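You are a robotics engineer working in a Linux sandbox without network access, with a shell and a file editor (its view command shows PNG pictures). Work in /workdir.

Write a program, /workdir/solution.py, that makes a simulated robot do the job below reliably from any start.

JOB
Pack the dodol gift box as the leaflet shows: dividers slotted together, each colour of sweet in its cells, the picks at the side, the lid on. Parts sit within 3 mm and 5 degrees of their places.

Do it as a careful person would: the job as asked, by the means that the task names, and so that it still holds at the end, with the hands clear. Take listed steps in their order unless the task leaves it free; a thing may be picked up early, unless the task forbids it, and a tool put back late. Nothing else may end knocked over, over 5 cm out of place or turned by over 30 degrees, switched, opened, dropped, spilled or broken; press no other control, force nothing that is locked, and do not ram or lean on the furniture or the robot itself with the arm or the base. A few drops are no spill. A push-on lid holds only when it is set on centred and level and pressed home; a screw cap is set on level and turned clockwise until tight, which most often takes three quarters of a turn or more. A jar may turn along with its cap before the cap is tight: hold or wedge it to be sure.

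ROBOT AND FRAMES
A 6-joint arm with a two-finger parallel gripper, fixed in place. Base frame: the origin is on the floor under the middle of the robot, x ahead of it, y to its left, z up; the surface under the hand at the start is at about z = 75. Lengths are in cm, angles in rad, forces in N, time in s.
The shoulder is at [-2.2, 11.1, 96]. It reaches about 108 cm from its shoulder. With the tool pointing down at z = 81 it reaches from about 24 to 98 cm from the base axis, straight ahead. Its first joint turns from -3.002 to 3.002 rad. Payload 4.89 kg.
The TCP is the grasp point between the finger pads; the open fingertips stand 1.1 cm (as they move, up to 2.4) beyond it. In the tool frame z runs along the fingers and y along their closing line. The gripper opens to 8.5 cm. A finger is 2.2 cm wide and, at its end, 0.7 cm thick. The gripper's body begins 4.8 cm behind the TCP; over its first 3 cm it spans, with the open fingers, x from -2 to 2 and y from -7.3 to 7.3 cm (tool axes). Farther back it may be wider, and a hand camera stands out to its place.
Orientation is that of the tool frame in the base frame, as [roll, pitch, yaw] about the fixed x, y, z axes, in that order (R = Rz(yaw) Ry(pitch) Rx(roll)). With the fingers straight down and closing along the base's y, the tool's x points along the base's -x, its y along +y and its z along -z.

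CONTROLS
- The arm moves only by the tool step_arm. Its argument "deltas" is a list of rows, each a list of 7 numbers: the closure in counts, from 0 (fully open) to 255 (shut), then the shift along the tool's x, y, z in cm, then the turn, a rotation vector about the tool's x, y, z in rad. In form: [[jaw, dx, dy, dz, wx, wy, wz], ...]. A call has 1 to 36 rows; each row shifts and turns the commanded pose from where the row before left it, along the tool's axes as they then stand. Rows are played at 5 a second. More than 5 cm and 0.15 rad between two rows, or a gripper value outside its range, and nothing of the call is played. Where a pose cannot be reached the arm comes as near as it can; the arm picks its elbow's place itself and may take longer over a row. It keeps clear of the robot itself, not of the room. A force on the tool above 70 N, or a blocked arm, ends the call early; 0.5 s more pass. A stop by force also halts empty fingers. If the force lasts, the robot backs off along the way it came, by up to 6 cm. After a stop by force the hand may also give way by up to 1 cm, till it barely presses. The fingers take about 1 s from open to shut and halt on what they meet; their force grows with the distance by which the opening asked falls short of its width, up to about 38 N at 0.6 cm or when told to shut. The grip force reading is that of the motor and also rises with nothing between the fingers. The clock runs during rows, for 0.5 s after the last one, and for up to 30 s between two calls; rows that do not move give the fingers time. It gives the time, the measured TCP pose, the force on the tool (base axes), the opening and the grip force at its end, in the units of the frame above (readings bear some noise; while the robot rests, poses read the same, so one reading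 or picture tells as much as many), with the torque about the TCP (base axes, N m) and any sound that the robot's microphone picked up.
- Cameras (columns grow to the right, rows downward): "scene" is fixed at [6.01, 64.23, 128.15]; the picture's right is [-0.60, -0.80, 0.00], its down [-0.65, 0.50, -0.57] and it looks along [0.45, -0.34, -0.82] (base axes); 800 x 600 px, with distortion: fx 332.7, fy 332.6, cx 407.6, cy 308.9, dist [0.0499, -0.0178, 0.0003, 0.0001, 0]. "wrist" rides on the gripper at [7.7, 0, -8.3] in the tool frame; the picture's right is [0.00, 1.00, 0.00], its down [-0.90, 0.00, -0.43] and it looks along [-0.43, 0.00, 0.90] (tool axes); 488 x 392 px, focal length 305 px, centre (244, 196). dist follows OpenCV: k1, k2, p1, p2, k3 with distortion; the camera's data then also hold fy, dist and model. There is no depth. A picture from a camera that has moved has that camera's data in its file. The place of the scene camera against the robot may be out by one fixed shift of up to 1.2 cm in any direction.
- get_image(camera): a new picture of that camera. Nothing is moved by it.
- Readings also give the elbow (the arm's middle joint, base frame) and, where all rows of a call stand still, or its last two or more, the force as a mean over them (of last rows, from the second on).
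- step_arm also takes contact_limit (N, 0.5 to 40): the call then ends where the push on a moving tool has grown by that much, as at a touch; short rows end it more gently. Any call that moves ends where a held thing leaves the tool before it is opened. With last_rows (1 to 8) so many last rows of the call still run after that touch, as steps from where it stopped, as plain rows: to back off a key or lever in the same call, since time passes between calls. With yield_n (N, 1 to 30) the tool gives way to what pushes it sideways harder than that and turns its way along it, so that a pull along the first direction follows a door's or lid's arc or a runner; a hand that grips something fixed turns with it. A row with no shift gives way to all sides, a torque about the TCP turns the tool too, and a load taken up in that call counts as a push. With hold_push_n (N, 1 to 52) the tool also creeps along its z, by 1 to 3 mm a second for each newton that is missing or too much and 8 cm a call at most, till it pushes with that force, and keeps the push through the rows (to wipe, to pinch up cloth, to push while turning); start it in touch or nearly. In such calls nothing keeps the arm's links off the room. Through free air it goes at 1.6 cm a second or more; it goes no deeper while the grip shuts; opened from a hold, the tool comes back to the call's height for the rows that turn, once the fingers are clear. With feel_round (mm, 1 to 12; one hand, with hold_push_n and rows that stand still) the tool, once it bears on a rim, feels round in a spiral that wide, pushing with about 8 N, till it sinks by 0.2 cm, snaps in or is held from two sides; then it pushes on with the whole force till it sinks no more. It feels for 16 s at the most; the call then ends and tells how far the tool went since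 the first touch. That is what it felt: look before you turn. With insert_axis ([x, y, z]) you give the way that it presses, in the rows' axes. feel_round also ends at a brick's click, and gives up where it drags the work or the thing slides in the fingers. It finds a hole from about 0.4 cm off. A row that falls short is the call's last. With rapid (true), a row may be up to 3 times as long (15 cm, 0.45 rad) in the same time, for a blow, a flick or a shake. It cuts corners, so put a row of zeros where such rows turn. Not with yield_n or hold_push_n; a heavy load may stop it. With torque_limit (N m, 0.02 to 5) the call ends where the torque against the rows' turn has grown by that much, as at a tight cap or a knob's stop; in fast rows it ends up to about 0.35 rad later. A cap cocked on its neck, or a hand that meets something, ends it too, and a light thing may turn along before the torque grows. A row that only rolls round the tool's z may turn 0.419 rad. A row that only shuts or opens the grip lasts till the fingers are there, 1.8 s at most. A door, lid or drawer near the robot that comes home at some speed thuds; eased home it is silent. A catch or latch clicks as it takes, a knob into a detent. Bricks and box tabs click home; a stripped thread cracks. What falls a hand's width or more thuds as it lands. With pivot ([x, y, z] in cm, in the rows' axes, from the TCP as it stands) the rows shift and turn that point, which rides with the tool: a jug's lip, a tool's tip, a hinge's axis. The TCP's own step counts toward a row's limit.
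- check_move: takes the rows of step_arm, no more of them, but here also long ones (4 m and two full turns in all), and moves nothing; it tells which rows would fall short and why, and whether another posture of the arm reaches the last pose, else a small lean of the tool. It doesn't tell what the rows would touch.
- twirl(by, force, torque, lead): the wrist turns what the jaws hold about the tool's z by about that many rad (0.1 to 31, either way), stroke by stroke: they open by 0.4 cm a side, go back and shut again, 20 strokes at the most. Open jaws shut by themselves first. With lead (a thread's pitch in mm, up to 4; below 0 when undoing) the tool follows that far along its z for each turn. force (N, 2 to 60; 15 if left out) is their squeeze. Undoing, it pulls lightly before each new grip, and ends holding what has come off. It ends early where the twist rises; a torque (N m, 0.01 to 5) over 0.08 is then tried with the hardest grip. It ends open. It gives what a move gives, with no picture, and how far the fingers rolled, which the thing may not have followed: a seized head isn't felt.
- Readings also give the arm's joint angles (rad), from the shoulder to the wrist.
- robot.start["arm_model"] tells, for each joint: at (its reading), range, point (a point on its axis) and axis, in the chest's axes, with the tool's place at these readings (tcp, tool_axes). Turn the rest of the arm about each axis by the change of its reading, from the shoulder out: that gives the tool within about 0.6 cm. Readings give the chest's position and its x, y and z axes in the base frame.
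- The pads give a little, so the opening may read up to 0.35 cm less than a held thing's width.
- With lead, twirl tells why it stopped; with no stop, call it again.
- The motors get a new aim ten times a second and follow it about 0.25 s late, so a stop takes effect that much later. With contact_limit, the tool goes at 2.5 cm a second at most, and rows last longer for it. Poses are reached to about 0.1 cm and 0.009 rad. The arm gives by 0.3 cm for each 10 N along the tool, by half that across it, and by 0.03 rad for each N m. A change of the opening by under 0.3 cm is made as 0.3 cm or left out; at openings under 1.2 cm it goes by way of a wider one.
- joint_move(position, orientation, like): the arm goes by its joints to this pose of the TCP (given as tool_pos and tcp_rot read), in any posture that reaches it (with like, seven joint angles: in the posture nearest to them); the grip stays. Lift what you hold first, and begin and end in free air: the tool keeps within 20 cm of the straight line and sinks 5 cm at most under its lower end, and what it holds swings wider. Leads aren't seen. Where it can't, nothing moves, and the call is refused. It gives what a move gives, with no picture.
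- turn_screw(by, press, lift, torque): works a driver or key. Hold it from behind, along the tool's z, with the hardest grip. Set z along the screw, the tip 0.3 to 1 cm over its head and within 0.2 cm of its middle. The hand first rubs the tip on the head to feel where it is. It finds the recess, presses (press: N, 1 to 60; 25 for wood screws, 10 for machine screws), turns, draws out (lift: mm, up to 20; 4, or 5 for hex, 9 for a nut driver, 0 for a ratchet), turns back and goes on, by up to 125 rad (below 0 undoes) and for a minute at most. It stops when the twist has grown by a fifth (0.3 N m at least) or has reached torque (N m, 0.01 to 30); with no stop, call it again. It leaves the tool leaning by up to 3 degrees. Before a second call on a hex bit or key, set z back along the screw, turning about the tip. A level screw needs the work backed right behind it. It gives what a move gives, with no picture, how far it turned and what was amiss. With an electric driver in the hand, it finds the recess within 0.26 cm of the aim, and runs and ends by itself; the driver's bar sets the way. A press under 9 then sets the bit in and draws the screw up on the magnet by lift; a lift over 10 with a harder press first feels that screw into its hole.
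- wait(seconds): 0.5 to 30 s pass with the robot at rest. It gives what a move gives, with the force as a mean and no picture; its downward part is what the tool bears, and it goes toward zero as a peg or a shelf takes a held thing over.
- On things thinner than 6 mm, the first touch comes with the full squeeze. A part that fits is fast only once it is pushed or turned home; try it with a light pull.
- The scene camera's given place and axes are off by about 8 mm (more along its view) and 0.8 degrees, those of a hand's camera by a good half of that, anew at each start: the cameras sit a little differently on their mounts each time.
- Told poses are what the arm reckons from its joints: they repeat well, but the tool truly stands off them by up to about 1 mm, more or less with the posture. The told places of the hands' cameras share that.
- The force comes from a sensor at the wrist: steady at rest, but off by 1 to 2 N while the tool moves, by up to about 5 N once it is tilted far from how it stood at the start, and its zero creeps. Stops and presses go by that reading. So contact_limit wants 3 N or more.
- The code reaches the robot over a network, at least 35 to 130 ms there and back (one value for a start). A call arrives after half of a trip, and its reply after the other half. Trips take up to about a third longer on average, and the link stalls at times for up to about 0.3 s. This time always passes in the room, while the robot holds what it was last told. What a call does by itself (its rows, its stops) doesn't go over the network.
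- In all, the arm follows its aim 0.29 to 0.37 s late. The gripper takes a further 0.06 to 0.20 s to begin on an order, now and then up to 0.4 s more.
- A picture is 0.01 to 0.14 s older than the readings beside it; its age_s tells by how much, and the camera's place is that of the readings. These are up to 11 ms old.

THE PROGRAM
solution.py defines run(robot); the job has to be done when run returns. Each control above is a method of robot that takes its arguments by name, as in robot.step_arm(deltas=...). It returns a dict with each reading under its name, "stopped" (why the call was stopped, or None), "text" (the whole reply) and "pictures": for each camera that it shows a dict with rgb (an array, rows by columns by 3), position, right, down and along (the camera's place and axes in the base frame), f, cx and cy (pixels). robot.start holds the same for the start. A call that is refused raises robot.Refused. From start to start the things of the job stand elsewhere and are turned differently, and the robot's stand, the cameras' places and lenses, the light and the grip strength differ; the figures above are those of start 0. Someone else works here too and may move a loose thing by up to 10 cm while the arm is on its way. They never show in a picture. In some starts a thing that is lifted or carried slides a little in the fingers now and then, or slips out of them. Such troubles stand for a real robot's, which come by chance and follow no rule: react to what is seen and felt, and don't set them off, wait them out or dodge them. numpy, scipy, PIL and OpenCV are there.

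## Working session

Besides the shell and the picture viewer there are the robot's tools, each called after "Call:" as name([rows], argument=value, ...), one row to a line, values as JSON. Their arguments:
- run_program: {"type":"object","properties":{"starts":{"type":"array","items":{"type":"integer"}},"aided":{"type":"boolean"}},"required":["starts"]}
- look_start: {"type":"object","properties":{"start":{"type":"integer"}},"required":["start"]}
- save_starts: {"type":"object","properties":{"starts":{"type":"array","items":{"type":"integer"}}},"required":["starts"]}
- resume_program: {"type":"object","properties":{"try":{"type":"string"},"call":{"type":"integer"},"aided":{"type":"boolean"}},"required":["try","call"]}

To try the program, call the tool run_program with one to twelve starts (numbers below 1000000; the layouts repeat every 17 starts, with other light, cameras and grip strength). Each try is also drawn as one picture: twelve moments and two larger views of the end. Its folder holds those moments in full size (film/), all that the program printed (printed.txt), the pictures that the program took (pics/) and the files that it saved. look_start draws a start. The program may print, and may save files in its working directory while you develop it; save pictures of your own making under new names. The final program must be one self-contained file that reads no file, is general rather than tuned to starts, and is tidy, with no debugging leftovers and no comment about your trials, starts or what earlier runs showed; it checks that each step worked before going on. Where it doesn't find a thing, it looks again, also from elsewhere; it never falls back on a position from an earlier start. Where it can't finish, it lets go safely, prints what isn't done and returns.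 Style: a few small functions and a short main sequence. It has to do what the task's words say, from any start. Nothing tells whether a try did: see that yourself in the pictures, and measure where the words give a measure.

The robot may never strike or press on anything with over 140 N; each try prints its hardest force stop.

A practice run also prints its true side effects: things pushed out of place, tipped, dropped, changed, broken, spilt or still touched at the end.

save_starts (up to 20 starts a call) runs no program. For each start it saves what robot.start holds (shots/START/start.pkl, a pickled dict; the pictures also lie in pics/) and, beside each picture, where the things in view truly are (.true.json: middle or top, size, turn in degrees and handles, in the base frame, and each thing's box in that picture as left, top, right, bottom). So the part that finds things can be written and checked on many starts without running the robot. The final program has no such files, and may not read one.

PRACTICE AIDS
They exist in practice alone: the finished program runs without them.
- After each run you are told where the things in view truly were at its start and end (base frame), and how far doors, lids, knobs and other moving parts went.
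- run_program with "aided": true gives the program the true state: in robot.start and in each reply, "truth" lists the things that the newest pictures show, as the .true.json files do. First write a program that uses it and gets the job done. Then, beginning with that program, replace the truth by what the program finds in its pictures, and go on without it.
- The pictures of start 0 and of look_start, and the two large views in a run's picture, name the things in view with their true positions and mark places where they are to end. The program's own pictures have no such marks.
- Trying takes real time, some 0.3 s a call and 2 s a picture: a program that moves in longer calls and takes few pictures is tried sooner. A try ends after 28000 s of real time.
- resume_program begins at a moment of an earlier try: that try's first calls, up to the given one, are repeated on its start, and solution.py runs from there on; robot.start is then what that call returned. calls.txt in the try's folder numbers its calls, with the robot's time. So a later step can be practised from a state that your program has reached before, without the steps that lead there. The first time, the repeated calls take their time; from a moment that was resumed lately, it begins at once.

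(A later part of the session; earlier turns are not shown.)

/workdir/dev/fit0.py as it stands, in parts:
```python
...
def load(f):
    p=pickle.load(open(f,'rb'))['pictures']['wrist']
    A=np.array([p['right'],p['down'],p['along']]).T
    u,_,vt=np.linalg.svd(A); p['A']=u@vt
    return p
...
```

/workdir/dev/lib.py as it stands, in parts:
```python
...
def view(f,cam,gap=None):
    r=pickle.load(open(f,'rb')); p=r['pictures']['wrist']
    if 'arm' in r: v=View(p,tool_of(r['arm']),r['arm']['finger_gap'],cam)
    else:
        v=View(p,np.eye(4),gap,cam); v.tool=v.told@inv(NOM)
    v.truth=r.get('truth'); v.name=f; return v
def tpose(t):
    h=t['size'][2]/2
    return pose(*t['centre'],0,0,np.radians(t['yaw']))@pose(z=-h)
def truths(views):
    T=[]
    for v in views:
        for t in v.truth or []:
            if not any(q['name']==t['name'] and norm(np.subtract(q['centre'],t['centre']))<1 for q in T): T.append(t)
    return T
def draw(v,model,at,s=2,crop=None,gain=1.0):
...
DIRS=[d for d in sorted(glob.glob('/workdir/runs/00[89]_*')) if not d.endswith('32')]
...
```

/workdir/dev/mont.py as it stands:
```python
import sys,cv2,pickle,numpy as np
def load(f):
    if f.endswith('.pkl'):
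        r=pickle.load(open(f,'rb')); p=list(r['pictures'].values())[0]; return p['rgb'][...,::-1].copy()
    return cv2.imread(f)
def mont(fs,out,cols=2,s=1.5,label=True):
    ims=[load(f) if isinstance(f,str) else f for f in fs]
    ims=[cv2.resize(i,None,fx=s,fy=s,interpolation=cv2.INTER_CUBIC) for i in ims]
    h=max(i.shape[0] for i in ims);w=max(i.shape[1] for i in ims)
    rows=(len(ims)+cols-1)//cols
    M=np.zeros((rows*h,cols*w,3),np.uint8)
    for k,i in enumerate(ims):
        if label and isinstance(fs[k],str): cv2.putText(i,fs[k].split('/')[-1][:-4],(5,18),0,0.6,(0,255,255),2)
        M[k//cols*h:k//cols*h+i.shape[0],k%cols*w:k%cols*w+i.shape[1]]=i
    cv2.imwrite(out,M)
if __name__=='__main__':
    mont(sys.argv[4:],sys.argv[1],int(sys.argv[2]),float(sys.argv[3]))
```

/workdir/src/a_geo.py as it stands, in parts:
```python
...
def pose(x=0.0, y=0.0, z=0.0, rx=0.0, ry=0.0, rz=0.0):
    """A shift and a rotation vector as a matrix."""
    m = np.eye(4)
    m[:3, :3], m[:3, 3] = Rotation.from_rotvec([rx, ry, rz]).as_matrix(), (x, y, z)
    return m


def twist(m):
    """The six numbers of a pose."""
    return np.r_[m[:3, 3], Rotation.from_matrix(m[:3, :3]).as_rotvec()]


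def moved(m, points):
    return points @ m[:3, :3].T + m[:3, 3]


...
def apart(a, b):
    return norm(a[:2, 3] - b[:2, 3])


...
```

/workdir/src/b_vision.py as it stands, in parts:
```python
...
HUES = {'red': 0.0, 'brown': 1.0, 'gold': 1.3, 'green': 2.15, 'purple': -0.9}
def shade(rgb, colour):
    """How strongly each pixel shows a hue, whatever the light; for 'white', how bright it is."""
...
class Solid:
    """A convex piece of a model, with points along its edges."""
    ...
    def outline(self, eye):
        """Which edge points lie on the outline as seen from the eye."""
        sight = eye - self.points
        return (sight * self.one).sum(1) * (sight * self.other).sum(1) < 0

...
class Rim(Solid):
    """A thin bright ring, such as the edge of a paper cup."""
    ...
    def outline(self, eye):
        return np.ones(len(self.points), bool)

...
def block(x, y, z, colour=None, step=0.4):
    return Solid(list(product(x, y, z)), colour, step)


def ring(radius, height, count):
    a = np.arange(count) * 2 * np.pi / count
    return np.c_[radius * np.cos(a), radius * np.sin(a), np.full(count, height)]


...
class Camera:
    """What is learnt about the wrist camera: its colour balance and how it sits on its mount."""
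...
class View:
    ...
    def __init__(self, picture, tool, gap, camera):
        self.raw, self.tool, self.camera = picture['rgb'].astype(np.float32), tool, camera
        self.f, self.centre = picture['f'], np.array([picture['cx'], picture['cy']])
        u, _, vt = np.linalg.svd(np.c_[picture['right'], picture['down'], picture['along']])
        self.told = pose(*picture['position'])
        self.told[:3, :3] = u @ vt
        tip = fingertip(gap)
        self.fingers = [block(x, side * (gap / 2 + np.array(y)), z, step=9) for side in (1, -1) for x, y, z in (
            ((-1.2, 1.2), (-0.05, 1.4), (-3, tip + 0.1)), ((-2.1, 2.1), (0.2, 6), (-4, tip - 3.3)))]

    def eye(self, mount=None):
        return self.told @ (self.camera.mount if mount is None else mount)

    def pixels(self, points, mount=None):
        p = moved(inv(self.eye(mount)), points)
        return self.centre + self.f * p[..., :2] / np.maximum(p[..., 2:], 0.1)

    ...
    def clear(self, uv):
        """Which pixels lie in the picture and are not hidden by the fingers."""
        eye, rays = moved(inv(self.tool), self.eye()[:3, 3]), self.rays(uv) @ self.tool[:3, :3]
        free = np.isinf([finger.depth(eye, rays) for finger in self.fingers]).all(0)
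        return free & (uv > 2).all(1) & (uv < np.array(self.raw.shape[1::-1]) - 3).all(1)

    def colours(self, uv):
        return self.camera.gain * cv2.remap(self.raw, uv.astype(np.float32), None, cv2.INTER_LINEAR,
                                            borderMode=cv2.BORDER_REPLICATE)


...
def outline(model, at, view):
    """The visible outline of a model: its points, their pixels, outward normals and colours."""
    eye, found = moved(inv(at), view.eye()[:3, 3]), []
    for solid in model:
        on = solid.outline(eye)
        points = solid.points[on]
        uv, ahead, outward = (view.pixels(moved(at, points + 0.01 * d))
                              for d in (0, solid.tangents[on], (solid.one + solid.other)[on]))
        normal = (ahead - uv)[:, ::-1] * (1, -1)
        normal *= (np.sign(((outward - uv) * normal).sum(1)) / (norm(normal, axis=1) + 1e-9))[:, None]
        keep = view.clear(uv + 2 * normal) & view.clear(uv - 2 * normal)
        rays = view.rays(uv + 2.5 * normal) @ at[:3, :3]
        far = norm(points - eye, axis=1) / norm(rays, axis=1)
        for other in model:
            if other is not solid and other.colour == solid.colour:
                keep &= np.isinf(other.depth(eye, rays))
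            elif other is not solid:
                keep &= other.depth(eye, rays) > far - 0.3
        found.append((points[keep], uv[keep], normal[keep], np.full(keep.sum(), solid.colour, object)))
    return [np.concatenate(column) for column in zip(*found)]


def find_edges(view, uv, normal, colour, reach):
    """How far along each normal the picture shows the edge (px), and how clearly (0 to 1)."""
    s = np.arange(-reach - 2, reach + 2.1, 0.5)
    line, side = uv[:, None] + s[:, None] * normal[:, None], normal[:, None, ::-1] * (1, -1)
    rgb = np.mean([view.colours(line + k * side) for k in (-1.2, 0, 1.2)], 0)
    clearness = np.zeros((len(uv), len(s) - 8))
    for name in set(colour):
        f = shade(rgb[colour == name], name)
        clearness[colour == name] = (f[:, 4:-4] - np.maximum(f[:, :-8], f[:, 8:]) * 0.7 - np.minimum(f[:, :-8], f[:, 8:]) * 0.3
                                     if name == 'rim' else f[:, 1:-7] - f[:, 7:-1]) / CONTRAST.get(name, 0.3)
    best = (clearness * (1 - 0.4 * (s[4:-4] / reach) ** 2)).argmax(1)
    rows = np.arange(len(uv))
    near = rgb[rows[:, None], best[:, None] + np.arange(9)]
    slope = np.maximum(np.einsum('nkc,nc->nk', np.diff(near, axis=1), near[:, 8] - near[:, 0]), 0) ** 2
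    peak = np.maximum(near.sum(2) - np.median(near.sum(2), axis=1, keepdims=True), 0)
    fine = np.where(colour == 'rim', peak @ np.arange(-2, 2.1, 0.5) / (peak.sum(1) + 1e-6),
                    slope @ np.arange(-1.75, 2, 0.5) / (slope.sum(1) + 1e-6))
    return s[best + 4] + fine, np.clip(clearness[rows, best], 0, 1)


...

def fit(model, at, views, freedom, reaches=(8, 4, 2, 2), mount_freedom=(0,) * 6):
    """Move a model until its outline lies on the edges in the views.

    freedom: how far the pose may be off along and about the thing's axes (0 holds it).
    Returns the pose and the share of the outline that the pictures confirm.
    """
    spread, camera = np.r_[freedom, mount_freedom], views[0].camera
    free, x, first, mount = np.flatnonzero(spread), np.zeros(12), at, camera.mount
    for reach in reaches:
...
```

View /workdir/v.png

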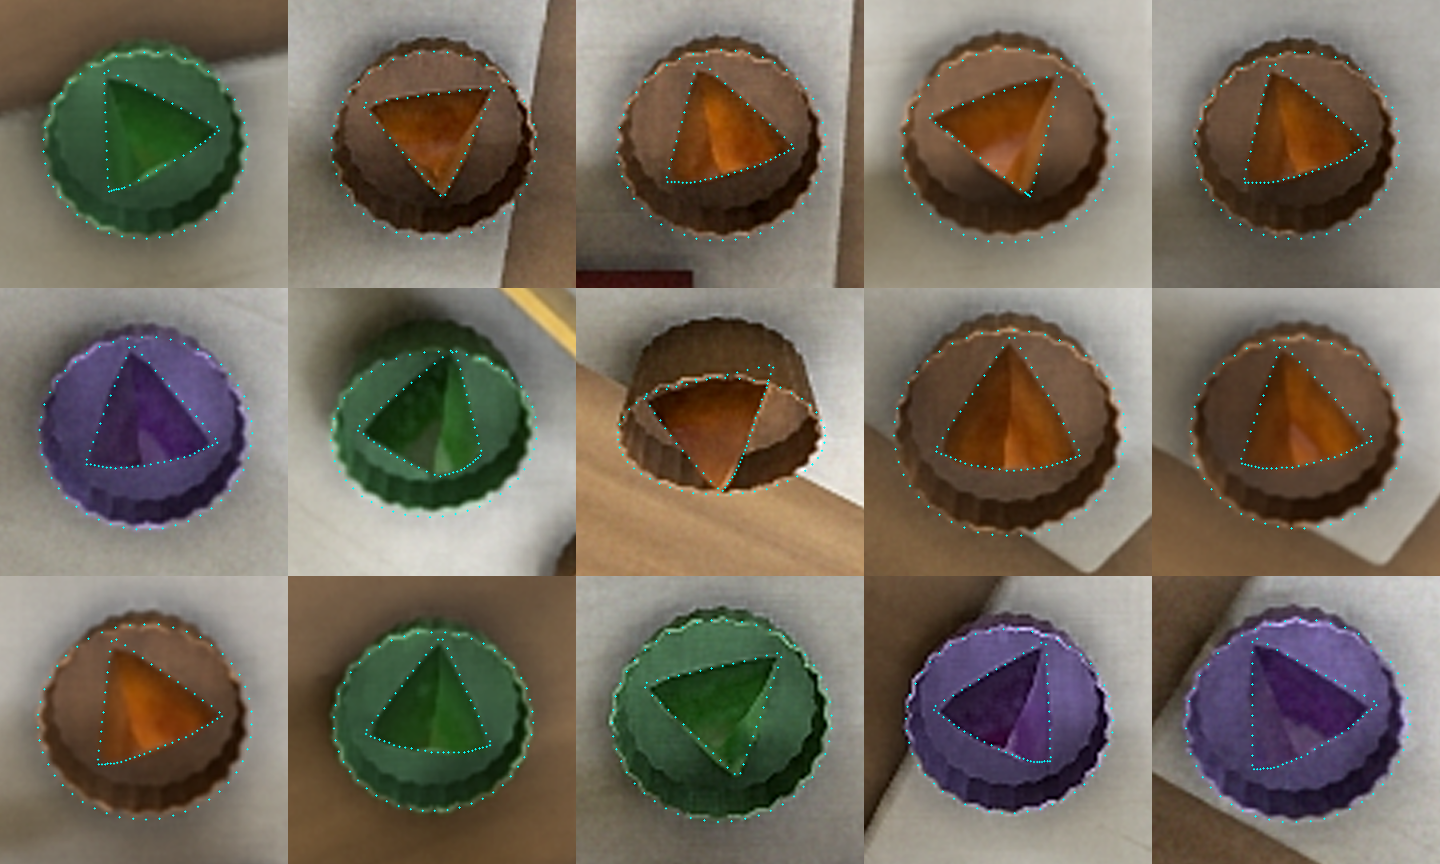

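```bash
cd /workdir/dev; python3 - <<'EOF'
s=open('../src/b_vision.py').read()
a=s.index('def find_edges'); b=s.index('def fit(')
s=s[:a]+'''def clearness(rgb, colour):
    """How much each place of some colour profiles looks like the edge of a part (1 is plain to see)."""
    if colour == 'cup':
        return norm(np.log((rgb[:, 1:-7] + 8) / (rgb[:, 7:-1] + 8)), axis=2) / 0.6
    f = shade(rgb, colour)
    if colour == 'rim':
        return (f[:, 4:-4] - np.maximum(f[:, :-8], f[:, 8:])) / 0.15
    return (f[:, 1:-7] - f[:, 7:-1]) / (0.3 if colour in HUES else 0.15)


def find_edges(view, uv, normal, colour, reach):
    """How far along each normal the picture shows the edge (px), and how clearly (0 to 1)."""
    s = np.arange(-reach - 2, reach + 2.1, 0.5)
    line, side = uv[:, None] + s[:, None] * normal[:, None], normal[:, None, ::-1] * (1, -1)
    rgb = np.mean([view.colours(line + k * side) for k in (-1.2, 0, 1.2)], 0)
    clear = np.zeros((len(uv), len(s) - 8))
    for name in set(colour):
        clear[colour == name] = clearness(rgb[colour == name], name)
    best, rows = (clear * (1 - 0.4 * (s[4:-4] / reach) ** 2)).argmax(1), np.arange(len(uv))
    near = rgb[rows[:, None], best[:, None] + np.arange(9)]
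    slope = np.maximum(np.einsum('nkc,nc->nk', np.diff(near, axis=1), near[:, 8] - near[:, 0]), 0) ** 2
    fine = slope @ np.arange(-1.75, 2, 0.5) / (slope.sum(1) + 1e-6)
    return s[best + 4] + fine * (colour != 'rim'), np.clip(clear[rows, best], 0, 1)


'''+s[b:]
s=s.replace("            elif other is not solid:\n","            elif other is not solid and other.colour != 'cup':\n")
open('../src/b_vision.py','w').write(s)
EOF
cat > t4.py <<'EOF'
from lib import *
from scipy.optimize import minimize
cal=pickle.load(open('cal.pkl','rb'))
data=[]
for d in DIRS:
    cam=Camera(); cam.gain,cam.mount,box=cal[d]
    T=truths([view(f'{d}/survey{k}.pkl',cam) for k in range(6)])
    sw=sorted([t for t in T if 'sweet' in t['name']],key=lambda t:-t['centre'][1])
    for k,t in enumerate(sw):
        vs=[view(f,cam) for f in (f'{d}/sw{k}a.pkl',f'{d}/sw{k}b.pkl') if os.path.exists(f)]
        if not t['tilt']: data.append((t['name'].split()[0],tpose(t),vs))
def model(q,c):
    return [Solid(np.vstack([ring(q[0],q[1],3),ring(-q[0]/2-q[4],q[1],3),ring(q[2],1.9,3),ring(-q[2]/2-q[9],1.9,3),[[0,0,q[3]]]]),c,0.2),Rim(q[5],q[6]),
            Solid(np.vstack([ring(q[7],0,24),ring(q[8],q[6],24)]),'cup',0.3)]
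q=np.array([1.42,0.77,0.75,2.85,0.08,1.86,1.55,1.6,1.88,0.03])
P=[a for _,a,_ in data]
def total(q,idx):
    M={c:model(q,c) for c in ('brown','green','purple')}; s=[]
    for i in idx:
        c,_,vs=data[i]
        for v in vs:
            _,uv,n,col=outline(M[c],P[i],v); o,w=find_edges(v,uv,n,col,2); s.append([ (w*np.exp(-o**2/2))[col==k].mean() for k in (c,'rim','cup')])
    return np.nanmean(s,0)
for it in range(4):
    M={c:model(q,c) for c in ('brown','green','purple')}
    for i,(c,at,vs) in enumerate(data): P[i],s=fit(M[c],at,vs,(.2,.2,0,0,0,.03),(4,3,2))
    idx=range(it%3,len(data),3)
    for k in range(len(q)):
        h=0.06 if k in (1,3,6) else 0.03
        if k in (4,9): h=min(h,q[k]-0.005)
        f=[total(q+d*h*np.eye(len(q))[k],idx).sum() for d in (-1,0,1)]
        cur=f[0]+f[2]-2*f[1]; q[k]+=h*(np.clip((f[0]-f[2])/(2*cur),-1,1) if cur<0 else np.sign(f[2]-f[0]))
        if k in (4,9): q[k]=max(q[k],0.015)
    print(q,total(q,idx))
M={c:model(q,c) for c in ('brown','green','purple')}
E=[];ims=[]
for c,at,vs in data:
    a,s=fit(M[c],at,vs,(.5,.5,.5,.3,.3,.3),(4,3,2,2)); e=twist(inv(at)@a); 
    a1,s1=fit(M[c],at,vs[:1],(.5,.5,.5,.3,.3,.3),(4,3,2,2)); e1=twist(inv(at)@a1)
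    E.append([*e[:3],*np.degrees(e[3:]),s,*e1[:3],*np.degrees(e1[3:]),s1])
    if len(ims)<10 and len(E)%11==0: ims.append(draw(vs[0],M[c],a,4,45,1.3))
E=np.array(E); print(E.mean(0)); print(E.std(0)); print(abs(E).max(0))
for c in ('brown','green','purple'):
    k=[d[0]==c for d in data]; print(c,E[k][:,[5,12]].mean(0),E[k][:,[5,12]].std(0))
mont(ims,'../v.png',5,0.8)
EOF
time python3 t4.py
```

```text
[1.445 0.83  0.78  2.841 0.09  1.89  1.61  1.63  1.888 0.016] [0.732 0.421 0.841]
[1.429 0.866 0.81  2.858 0.098 1.913 1.632 1.66  1.89  0.028] [0.731 0.403 0.87 ]
[1.426 0.867 0.84  2.848 0.1   1.91  1.634 1.66  1.886 0.015] [0.757 0.406 0.874]
[1.421 0.864 0.855 2.859 0.102 1.908 1.639 1.656 1.885 0.015] [0.747 0.446 0.868]
[-0.019  0.001  0.019  0.13   0.462 -0.374  0.69  -0.015 -0.004 -0.022  0.012  0.316 -0.534  0.706]
[0.096 0.106 0.06  0.73  0.705 0.773 0.061 0.095 0.103 0.058 0.601 0.522 0.82  0.058]
[0.212 0.279 0.153 2.279 2.274 2.764 0.859 0.225 0.279 0.15  1.553 1.842 2.764 0.869]
brown [-0.453 -0.561] [0.895 0.965]
green [-0.293 -0.413] [0.736 0.698]
purple [-0.396 -0.665] [0.66  0.775]
real	0m25.935s
user	0m25.678s
sys	0m0.396s
```

View /workdir/v.png

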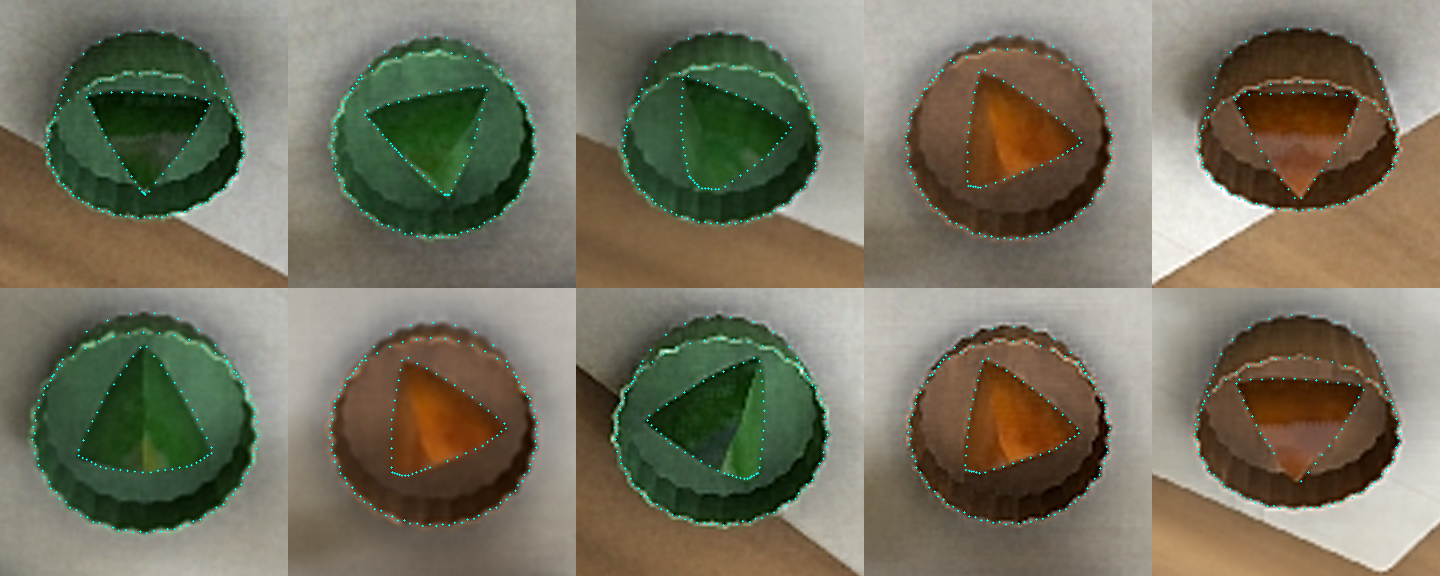

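```bash
cd /workdir/dev; python3 - <<'EOF'
s=open('../src/b_vision.py').read()
a=s.index('        self.fingers = ['); b=s.index('    def eye(')
s=s[:a]+'''        self.fingers = [moved(tool, np.array(list(product(x, side * (gap / 2 + np.array(y)), z))))
                        for side in (1, -1) for x, y, z in (((-1.2, 1.2), (-0.05, 1.4), (-3, tip + 0.1)),
                                                            ((-2.1, 2.1), (0.2, 6), (-4, tip - 3.3)))]

'''+s[b:]
a=s.index('        eye, rays = moved(inv(self.tool)'); b=s.index('    def colours(')
s=s[:a]+'''        mask = np.pad(np.ones(np.array(self.raw.shape[:2]) - 4, np.uint8), 2)
        for corners in self.fingers:
            cv2.fillConvexPoly(mask, cv2.convexHull(np.int32(self.pixels(corners))), 0)
        return cv2.remap(mask, np.float32(uv).reshape(-1, uv.shape[-2], 2), None, cv2.INTER_NEAREST).reshape(uv.shape[:-1]) > 0

'''+s[b:]
s=s.replace("""        points = solid.points[on]
""","""        if not on.any():
            continue
        points = solid.points[on]
""")
s+='''
# ---------------------------------------------------------------- spotting by templates

def spot(view, kind, near=None, radius=14, count=4):
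    """The likeliest rough poses of a kind of thing in a view, best first, with their scores."""
    cell, k = 0.2, np.arange(-65, 66) * 0.2
    middle = view.eye()[:2, 3] - 15 * view.tool[:2, 0] if near is None else near[:2, 3]
    span = np.arange(-1, 1, cell / (radius + kind.length)) * (radius + kind.length)
    x, y = np.meshgrid(middle[0] + span, middle[1] + span)
    uv = view.pixels(np.dstack([x, y, np.full_like(x, kind.level + kind.plane)]))
    seen, rgb = view.clear(uv), view.colours(uv)
    maps = {colour: np.float32(shade(rgb, colour) * seen) for colour, *_ in kind.marks}
    best, best_yaw = np.zeros(x.shape), np.zeros(x.shape)
    for yaw in kind.yaws:
        along, across = np.cos(yaw) * k + np.sin(yaw) * k[:, None], np.cos(yaw) * k[:, None] - np.sin(yaw) * k
        score = np.inf
        for colour, (a, b), inner, outer, contrast in kind.marks:
            d = np.maximum(abs(along) - a, abs(across) - b)
            (on, on_seen), (off, off_seen) = (
                [cv2.filter2D(m, -1, band / band.sum(), borderType=cv2.BORDER_CONSTANT) for m in (maps[colour], np.float32(seen))]
                for band in (np.float32((d > low) & (d < high)) for low, high in (inner, outer)))
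            score = np.minimum(score, (on / (on_seen + 0.01) - off / (off_seen + 0.01)) / contrast
                               * np.minimum(on_seen, 1.5 * off_seen) * (on_seen > 0.5))
        best_yaw[score > best], best = yaw, np.maximum(best, score)
    best[np.hypot(x - middle[0], y - middle[1]) > radius] = 0
    found = []
    while len(found) < count and best.max() > 0.3:
        i = np.unravel_index(best.argmax(), best.shape)
        found.append((best[i], pose(x[i], y[i], kind.level, rz=best_yaw[i])))
        best[np.hypot(x - x[i], y - y[i]) < 2.5] = 0
    return found
'''
open('../src/b_vision.py','w').write(s)
EOF
cat > ../src/c_things.py <<'EOF'

from collections import namedtuple
Kind = namedtuple('Kind', 'name model length level plane marks yaws')

def frame(x, y, width, z, colour):
    """Four walls round a rectangle of half sizes x and y."""
    return [wall for s in (1, -1) for wall in (block((s * x, s * (x - width)), (-y, y), z, colour),
                                               block((-x, x), (s * y, s * (y - width)), z, colour))]

def sweet(colour):
    pyramid = np.vstack([ring(1.42, 0.86, 3), ring(-0.81, 0.86, 3), ring(0.86, 1.9, 3), ring(0, 2.86, 1)])
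    model = [Solid(pyramid, colour, 0.2), Rim(1.9, 1.63),
             Solid(np.vstack([ring(1.65, 0, 24), ring(1.885, 1.63, 24)]), 'cup', 0.3)]
    return Kind(colour + ' sweet', model, 3, TABLE + 0.6, 1.5, [(colour, (0, 0), (-1, 0.6), (1.9, 2.6), 0.6)], [0])

def card(slot_z, bar_z):
    return [block((-8.35, 8.35), (-0.15, 0.15), bar_z, 'gold', 0.2)] + [
        block(x, (-0.15, 0.15), slot_z, 'gold', 0.1) for x in ((-8.35, -3.06), (-2.64, 2.64), (3.06, 8.35))]

TURNS = np.radians(np.arange(0, 180, 4))
BOX = Kind('box', frame(9.95, 8.7, 0.25, (0, 4), 'red') + [block((7.2, 7.45), (-8.45, 8.45), (0.4, 2.4), 'red'),
                                               block((-9.7, 9.7), (-8.45, 8.45), (0, 0.4), 'floor')],
           13, TABLE, 4, [('red', (9.95, 8.7), (-0.35, 0.05), (-7, -4.5), 0.4)], TURNS)
LID = Kind('lid', frame(10.35, 9.1, 1.5, (0, 2), 'red') + [block((-10.35, 10.35), (-0.6, 0.6), (2, 2.05), 'gold'), block((-2.5, 2.5), (-0.3, 0.3), (2, 4.3), 'gold')],
           13, TABLE + 0.8, 2, [('red', (10.35, 9.1), (-1.3, -0.2), (-4, -2.5), 0.5), ('gold', (9.5, 0.3), (-1, 0), (2, 3), 0.4)], TURNS)
DIVIDER = Kind('divider', card((1, 2), (0, 1)), 10, TABLE + 0.8, 1.6, [('gold', (8.2, 0.15), (-1, 0), (1.4, 2.0), 0.4)], np.radians(np.arange(0, 180, 3)))
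PACKET = Kind('packet', [block((-6.5, 6.5), (-0.8, 0.8), (0, 1.6), 'white', 0.2)], 8, TABLE + 0.4, 1.6,
              [('white', (6.5, 0.8), (-0.35, -0.05), (0.3, 1.0), 0.2), ('white', (4.5, 0.3), (0.2, 0.45), (-1, 0), 0.12)], TURNS)
SWEETS = {c: sweet(c) for c in ('brown', 'green', 'purple')}
EOF
cat > t5.py <<'EOF'
from lib import *
cal=pickle.load(open('cal.pkl','rb'))
K={'gift':BOX,'lid':LID,'divider':DIVIDER,'packet':PACKET,**SWEETS}
for d in DIRS[int(sys.argv[1])::int(sys.argv[2])]:
    cam=Camera(); cam.gain,cam.mount,box=cal[d]
    sv=[view(f'{d}/survey{k}.pkl',cam) for k in range(6)]; T=truths(sv); print(d[-7:])
    for n,kind in K.items():
        t0=time.time(); tt=[t for t in T if n in t['name']]; good={}; bad=[]
        for v in sv:
            for s,at in spot(v,kind,radius=36,count=len(tt)+1):
                i=int(np.argmin([apart(at,tpose(t)) for t in tt])); e=apart(at,tpose(tt[i]))
                if e<2: good[i]=max(good.get(i,(0,0)),(round(float(s),2),round(float(e),1)))
                else: bad.append((round(float(s),2),at[:2,3].round().tolist()))
        print('  ',n,len(tt),list(good.values()),sorted(bad)[::-1][:3],round(time.time()-t0,1))
EOF
time python3 t5.py 0 7
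```

```text
_start1
   gift 1 [(1.52, 0.4)] [(1.83, [63.0, -17.0]), (1.46, [64.0, -18.0]), (1.08, [63.0, -20.0])] 9.0
   lid 1 [(1.59, 0.2)] [(0.69, [63.0, -22.0]), (0.6, [65.0, -14.0]), (0.4, [59.0, 31.0])] 17.8
   divider 4 [(1.63, 0.1), (1.52, 0.1), (1.33, 0.4)] [(1.64, [65.0, -17.0]), (1.63, [64.0, -20.0]), (1.62, [65.0, -16.0])] 10.0
   packet 1 [(1.97, 0.2)] [(1.87, [52.0, 10.0]), (1.6, [51.0, 14.0]), (1.44, [43.0, -8.0])] 13.3
   brown 3 [(1.69, 0.5), (1.56, 0.7), (1.95, 0.1)] [(0.77, [63.0, -27.0]), (0.76, [66.0, -8.0]), (0.72, [63.0, -27.0])] 0.2
   green 3 [(1.8, 0.3), (1.49, 0.4), (1.35, 0.1)] [(0.93, [102.0, 28.0]), (0.52, [82.0, 3.0]), (0.49, [82.0, 1.0])] 0.2
   purple 3 [(1.32, 0.5), (1.22, 0.4), (1.18, 0.4)] [(0.75, [102.0, 13.0]), (0.51, [96.0, 22.0]), (0.38, [85.0, 4.0])] 0.2
start24
   gift 1 [(1.83, 0.6)] [(1.86, [75.0, 2.0]), (1.73, [75.0, 1.0]), (1.4, [74.0, 1.0])] 8.8
   lid 1 [(1.63, 0.2)] [(0.7, [76.0, 5.0]), (0.69, [76.0, 9.0]), (0.67, [76.0, 4.0])] 17.6
   divider 4 [(2.14, 0.3), (2.13, 0.5), (1.81, 0.3)] [(1.79, [77.0, 2.0]), (1.79, [68.0, 57.0]), (1.79, [64.0, 62.0])] 9.6
   packet 1 [(2.77, 0.2)] [(1.63, [72.0, 20.0]), (1.53, [61.0, 12.0]), (1.44, [72.0, 20.0])] 13.1
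   brown 3 [(1.92, 0.3), (1.72, 0.5), (1.89, 0.2)] [(0.83, [77.0, -9.0]), (0.81, [77.0, -8.0]), (0.76, [64.0, 66.0])] 0.2
   green 3 [(1.74, 0.6), (1.66, 0.3), (1.77, 0.3)] [(0.53, [94.0, 17.0]), (0.52, [97.0, 19.0]), (0.51, [91.0, 21.0])] 0.2
   purple 3 [(1.46, 0.7), (1.39, 0.7), (1.59, 0.1)] [(0.41, [92.0, 39.0]), (0.4, [91.0, 19.0]), (0.34, [96.0, 35.0])] 0.2
start33
   gift 1 [(1.56, 1.6)] [(2.07, [79.0, -16.0]), (1.95, [80.0, -15.0]), (1.33, [80.0, -14.0])] 8.7
   lid 1 [(1.65, 0.8)] [(0.75, [85.0, -16.0]), (0.73, [85.0, -16.0]), (0.46, [73.0, 31.0])] 18.2
   divider 4 [(2.13, 0.2), (2.23, 0.3), (1.88, 0.1), (1.77, 0.3)] [(1.93, [73.0, 46.0]), (1.9, [73.0, 41.0]), (1.86, [69.0, 40.0])] 10.0
   packet 1 [(2.91, 0.5)] [(2.16, [83.0, 13.0]), (2.07, [82.0, 13.0]), (1.84, [83.0, 13.0])] 13.6
   brown 3 [(1.8, 0.7), (1.68, 0.5), (1.87, 0.6)] [(0.87, [72.0, -16.0]), (0.75, [71.0, -16.0]), (0.73, [61.0, 36.0])] 0.2
   green 3 [(1.7, 0.5), (1.8, 0.5), (1.65, 0.5)] [(0.58, [98.0, 3.0]), (0.57, [98.0, 1.0]), (0.45, [95.0, 6.0])] 0.2
   purple 3 [(1.52, 0.6), (1.26, 0.2), (1.2, 0.3)] [(0.38, [96.0, 25.0]), (0.35, [95.0, 4.0]), (0.34, [95.0, 4.0])] 0.2
real	2m32.195s
user	2m30.037s
sys	0m1.792s
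```

```bash
cd /workdir/dev; python3 - <<'EOF'
s=open('../src/b_vision.py').read()
a=s.index('def spot(')
s=s[:a]+'''def spot(view, kind, near=None, radius=36, count=5):
    """The likeliest rough poses of a kind of thing in a view, best first."""
    middle = view.eye()[:2, 3] - 18 * view.tool[:2, 0] if near is None else near[:2, 3]
    span, k = (np.arange(-round(4 * r), round(4 * r) + 1) / 4 for r in (radius + kind.reach, kind.reach))
    x, y = np.meshgrid(middle[0] + span, middle[1] + span)
    uv = view.pixels(np.dstack([x, y, np.full_like(x, kind.level + kind.plane)]))
    seen, rgb = view.clear(uv), view.colours(uv)
    if not seen.any():
        return []
    rgb[~seen] = np.median(rgb[seen], 0)
    maps = [np.float32(shade(rgb, colour)) for colour, *_ in kind.marks]
    best, best_yaw = np.zeros(x.shape), np.zeros(x.shape)
    for yaw in np.arange(0, np.pi, 0.8 / kind.reach if kind.reach > 4 else np.pi):
        along, across = np.cos(yaw) * k + np.sin(yaw) * k[:, None], np.cos(yaw) * k[:, None] - np.sin(yaw) * k
        score = np.inf
        for picture, (_, (a, b), *bands, contrast) in zip(maps, kind.marks):
            d = np.maximum(abs(along) - a, abs(across) - b)
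            on, off = ((d > low) & (d < high) for low, high in bands)
            score = np.minimum(score, cv2.filter2D(picture, -1, (on / on.sum() - off / off.sum()) / contrast))
        best_yaw[score > best], best = yaw, np.maximum(best, score)
    best[(np.hypot(x - middle[0], y - middle[1]) > radius) | ~seen] = 0
    found = []
    while len(found) < count and best.max() > 0.6:
        i = np.unravel_index(best.argmax(), best.shape)
        found.append(pose(x[i], y[i], kind.level, rz=best_yaw[i]))
        along, across, _ = moved(inv(found[-1]), np.dstack([x, y, 0 * x])).transpose(2, 0, 1)
        best[(abs(along) < kind.reach) & (abs(across) < 2.5)] = 0
    return found
'''
open('../src/b_vision.py','w').write(s)
s=open('../src/c_things.py').read()
s=s.replace("name model length level plane marks yaws","name model reach level plane marks").replace(", TURNS)",")").replace(", [0])",")").replace(", np.radians(np.arange(0, 180, 3)))",")").replace("TURNS = np.radians(np.arange(0, 180, 4))\n","")
open('../src/c_things.py','w').write(s)
EOF
cat > t6.py <<'EOF'
from lib import *
# shape checks for lid, divider, packet: overlay of close-up fits from truth
cal=pickle.load(open('cal.pkl','rb')); ims=[]
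R={'lid':[],'divider':[],'packet':[]}
for i,d in enumerate(DIRS):
    cam=Camera(); cam.gain,cam.mount,box=cal[d]
    T=truths([view(f'{d}/survey{k}.pkl',cam) for k in range(6)])
    for n,kind,fs in (('lid',LID,['lida','lidb']),('divider',DIVIDER,['dside','dtop0']),('packet',PACKET,['pkb','pka'])):
        t=min([t for t in T if n in t['name']],key=lambda t:t['centre'][0]); at=tpose(t); vs=[view(f'{d}/{f}.pkl',cam) for f in fs]
        a,s=fit(kind.model,at,vs,(.5,.5,.5,.1,.15,.05),(16,8,4,2,2)); e=twist(inv(at)@a); c=moved(a,np.array([0,0,t['size'][2]/2]))-t['centre']
        a1,s1=fit(kind.model,at,vs[1:],(.5,.5,.5,.1,.15,.05),(16,8,4,2,2)); e1=twist(inv(a)@a1)
        R[n].append([*c,*np.degrees(e[3:]),t['tilt'],s,*e1[:3],*np.degrees(e1[3:]),s1])
        if i==1: ims+=[draw(v,kind.model,a,2) for v in vs]
for n in R: print(n); print(np.round(R[n],2))
mont(ims[:3]+ims[4:5],'../v.png',2,0.9)
EOF
python3 t6.py
```

```text
lid
[[-0.11 -0.02 -0.05 -0.08  0.    0.42  0.    0.68  0.12 -0.01  0.06 -0.04  0.61  0.05  0.67]
 [-0.09  0.07 -0.02 -1.38 -2.34 -0.35  3.    0.7   0.   -0.    0.01 -0.02 -0.04  0.02  0.7 ]
 [-0.12  0.   -0.02  0.02  0.01 -0.26  0.    0.69  0.1  -0.    0.04 -0.14  0.46  0.02  0.68]
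 [-0.09 -0.03 -0.06  2.05 -1.46 -0.7   3.    0.7   0.02 -0.02  0.03 -0.02 -0.18  0.03  0.71]
 [-0.13  0.16 -0.07  0.02  0.03  0.18  0.    0.7  -0.01 -0.   -0.02 -0.18 -0.05 -0.02  0.68]
 [ 0.06 -0.13 -0.04 -0.03 -0.02 -0.27  0.    0.67  0.12  0.    0.06 -0.07  0.45  0.04  0.67]
 [ 0.06 -0.1  -0.06 -0.04  0.06 -0.36  0.    0.7  -0.12 -0.01  0.04 -0.29 -0.46 -0.1   0.67]
 [ 0.06  0.11 -0.   -0.05 -0.09  0.66  0.    0.68  0.12  0.01  0.06  0.07  0.42 -0.08  0.67]
 [ 0.   -0.15 -0.04  0.03 -0.02 -0.47  0.    0.68 -0.17  0.01  0.07  0.01 -0.53 -0.05  0.67]
 [-0.05  0.08 -0.06 -0.02 -0.06 -0.06  0.    0.68  0.12 -0.    0.06 -0.14  0.42  0.02  0.68]
 [-0.05  0.14 -0.06 -0.18  0.22 -0.16  0.    0.68 -0.2  -0.    0.07 -0.17 -0.78 -0.05  0.66]
 [-0.01 -0.09 -0.05 -0.14  0.07 -0.28  0.    0.64 -0.23  0.01  0.13  0.01 -1.03  0.02  0.62]
 [-0.07 -0.13 -0.02  0.11  0.03 -0.4   0.    0.68 -0.15  0.02  0.07  0.15 -0.29  0.03  0.67]
 [ 0.01 -0.01 -0.08  0.16  0.12 -0.87  0.    0.64  0.12  0.02  0.07 -0.07  0.42 -0.01  0.66]
 [-0.32  0.05  0.05  0.1  -0.52 -0.43  0.    0.67 -0.04  0.    0.02  0.04 -0.16 -0.    0.66]]
divider
[[-0.11 -0.   -0.    0.05 -0.13 -0.24  0.    0.91  0.03 -0.01  0.14 -0.43 -0.59 -0.01  0.91]
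 [-0.1   0.05 -0.18  0.06  0.04  0.03  0.    0.85 -0.02 -0.01  0.48 -0.68 -2.52  0.01  0.84]
 [-0.07  0.05  0.05  0.08 -0.16  0.34  0.    0.91 -0.03 -0.01 -0.14 -0.16  0.95 -0.    0.9 ]
 [-0.12 -0.11  0.12  0.12 -0.08 -0.46  0.    0.9  -0.1  -0.01  0.02 -0.49 -1.82  0.02  0.91]
 [-0.16  0.12 -0.1   0.12  0.13  0.23  0.    0.89 -0.02 -0.02  0.2  -0.73 -1.3   0.01  0.88]
 [ 0.02 -0.11  0.03  0.55 -0.34 -0.31  0.    0.91 -0.03  0.01 -0.04  0.29  0.13 -0.    0.9 ]
 [ 0.01 -0.09  0.03 -1.21 -0.55 -0.37  0.    0.87 -0.05 -0.02  0.06 -0.68 -1.03  0.01  0.88]
 [ 0.07  0.12  0.09 -0.14 -0.33  0.24  0.    0.9  -0.04 -0.02 -0.12 -0.47  0.75  0.01  0.9 ]
 [ 0.02 -0.12  0.08  0.12 -0.36 -0.49  0.    0.91 -0.02 -0.   -0.08 -0.12  0.3   0.01  0.92]
 [-0.04  0.12 -0.01  1.15 -0.22 -0.42  0.    0.89  0.12  0.03  0.66  1.74 -4.51 -0.06  0.89]
 [-0.07  0.19 -0.11 -0.16 -0.01 -0.2   0.    0.9   0.02 -0.01  0.23 -0.61 -0.46  0.01  0.9 ]
 [ 0.02 -0.1   0.05 -1.23 -0.1  -0.11  0.    0.87  0.02 -0.02  0.29 -0.91 -2.38  0.04  0.86]
 [-0.13 -0.07  0.26  0.93  0.16 -0.17  0.    0.91 -0.03  0.02 -0.33  0.5   0.39  0.01  0.94]
 [-0.02  0.09  0.04 -0.59 -0.14 -1.08  0.    0.9   0.03 -0.02  0.16 -0.81 -1.28  0.02  0.9 ]
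 [-0.05  0.02  0.07  0.43  0.05 -0.31  0.    0.9   0.02  0.02  0.19  0.74 -1.4  -0.02  0.9 ]]
packet
[[ -0.18  -0.05   0.03  -2.46   2.65   0.5    9.     0.74   0.01   0.04  -0.03   1.27   0.29   0.02   0.96]
 [ -0.11   0.02  -0.03  -4.46   4.19   0.33   8.     0.81  -0.01   0.12   0.21   6.08  -2.45   0.02   0.94]
 [ -0.08  -0.01  -0.01  -6.5    3.65   0.45   6.     0.77  -0.04   0.19   0.1    7.68  -2.38  -0.14   0.95]
 [ -0.07   0.15  -0.01 -27.04   4.1    0.28   4.     0.7   -0.02   0.58   0.2   26.06  -0.85  -0.08   0.98]
 [  0.11   0.11  -0.01 -25.31  -0.2    0.32   0.     0.71   0.06   0.61   0.06  24.2    0.53   0.11   0.99]
 [ -0.03  -0.19   0.1    2.05  -3.01   0.18   7.     0.72   0.01  -0.12  -0.04  -4.11   0.52  -0.02   0.92]
 [  0.11  -0.15   0.02   1.85  -0.23  -0.25   0.     0.95  -0.07  -0.09  -0.06  -3.52  -0.94  -0.02   0.98]
 [  0.26   0.     0.15  23.61   0.03  -0.19   0.     0.7   -0.03  -0.67  -0.04 -24.44  -0.52   0.17   0.99]
 [  0.02  -0.13  -0.03  -7.78   4.41  -0.01   9.     0.74  -0.03   0.23  -0.18   7.18   1.58   0.17   0.96]
 [  0.17   0.11   0.06  26.49  -0.21   0.29   0.     0.71   0.07  -0.69   0.05 -27.39  -0.2    0.17   0.98]
 [  0.06   0.16  -0.11  -1.28   0.1   -0.68   0.     0.96   0.04  -0.03  -0.08  -1.51  -0.88  -0.04   0.99]
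 [  0.08  -0.07  -0.01   4.7    4.03  -0.02   5.     0.93  -0.03  -0.13  -0.11  -4.41   1.56  -0.09   0.99]
 [ -0.06  -0.13  -0.03 -10.2    4.61   0.46  13.     0.75  -0.02   0.35  -0.09  12.35   0.01  -0.19   0.94]
 [  0.27   0.07  -0.05  25.41  -0.35  -0.83   0.     0.7   -0.04  -0.7   -0.   -26.14   1.27  -0.28   0.98]
 [  0.16   0.     0.03 -23.59   0.03  -0.14   0.     0.74  -0.03   0.61   0.04  23.82  -0.33  -0.06   0.99]]
```

View /workdir/v.png

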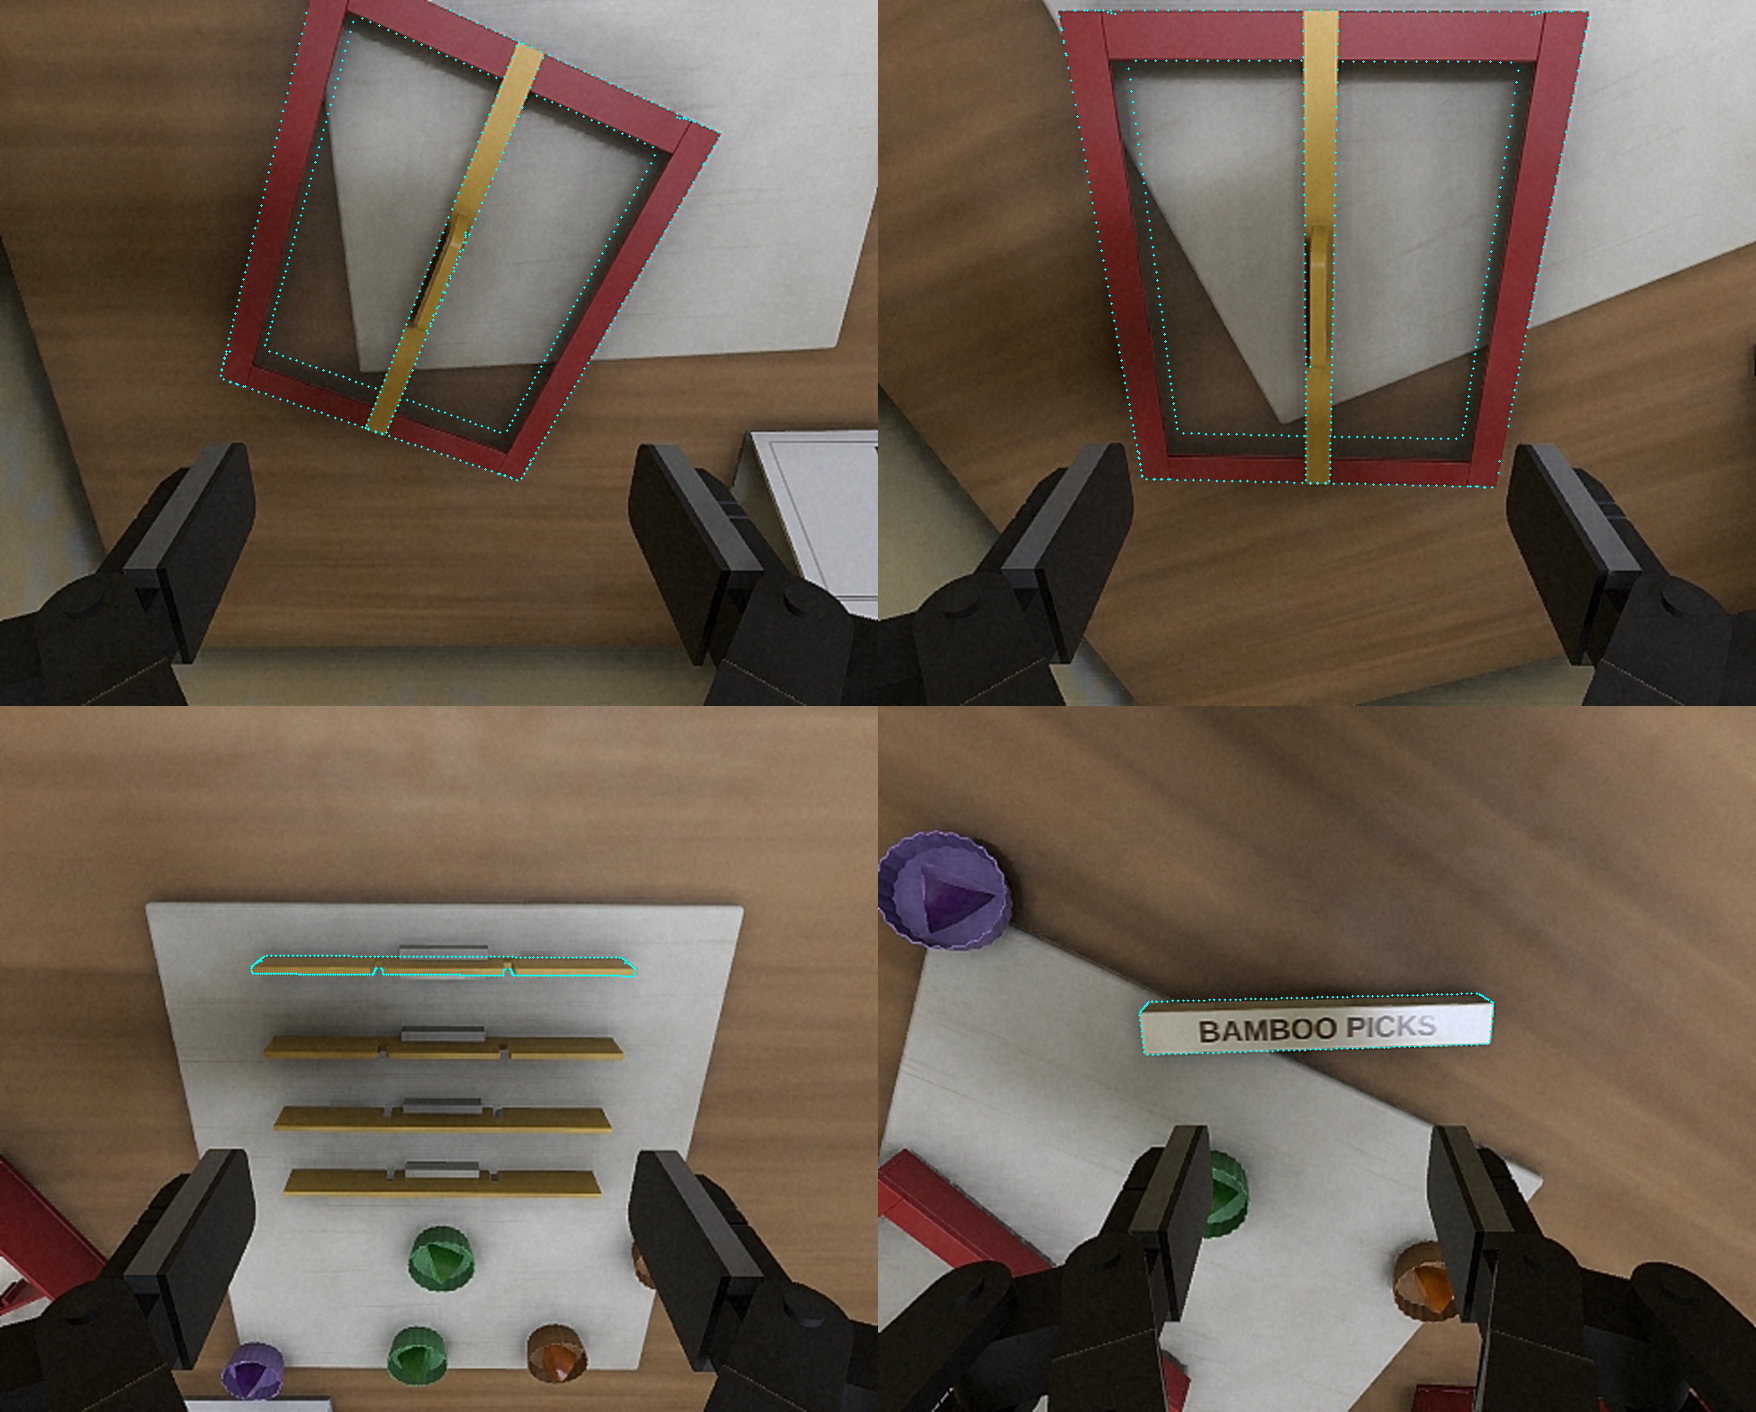

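```bash
cd /workdir/dev; cat > t7.py <<'EOF'
from lib import *
cal=pickle.load(open('cal.pkl','rb')); data=[]
for i,d in enumerate(DIRS):
    cam=Camera(); cam.gain,cam.mount,box=cal[d]
    T=truths([view(f'{d}/survey{k}.pkl',cam) for k in range(6)])
    t=[t for t in T if 'lid' in t['name']][0]
    if not t['tilt']: data.append([tpose(t)@pose(z=0.05),[view(f'{d}/{f}.pkl',cam) for f in ('lida','lidb')]])
def model(q): return frame(q[0],q[1],q[2],(q[3]-q[4],q[3]),'red')+frame(q[0],q[1],0.25,(0,q[3]),'red')+[block((-q[0],q[0]),(-q[5],q[5]),(q[3],q[3]+q[6]),'gold')]
q=np.array([10.35,9.1,1.5,2.0,0.2,0.6,0.05])
def total(q):
    M=model(q); s=[]
    for at,vs in data:
        for v in vs:
            _,uv,n,col=outline(M,at,v); o,w=find_edges(v,uv,n,col,2); s.append((w*np.exp(-o**2)).mean())
    return np.mean(s)
for it in range(5):
    for D in data: D[0],s=fit(model(q),D[0],D[1],(.3,.3,0,0,0,.02),(6,3,2))
    for k in range(len(q)):
        h=0.03; f=[total(q+d*h*np.eye(len(q))[k]) for d in (-1,0,1)]
        cur=f[0]+f[2]-2*f[1]; q[k]+=h*(np.clip((f[0]-f[2])/(2*cur),-2,2) if cur<0 else np.sign(f[2]-f[0]))
        q[k]=max(q[k],0.035)
    print(q,total(q),data[0][0][2,3])
EOF
python3 t7.py
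```

```text
[10.331  9.083  1.44   1.954  0.191  0.597  0.064] 0.8275058265932439 75.8
[10.33   9.083  1.443  1.948  0.168  0.596  0.074] 0.8461390312196108 75.8
[10.33   9.084  1.449  1.944  0.166  0.595  0.082] 0.8478216171464303 75.8
[10.333  9.087  1.451  1.94   0.161  0.595  0.089] 0.84900740260165 75.8
[10.335  9.088  1.453  1.936  0.155  0.595  0.095] 0.8498901122095721 75.8
```

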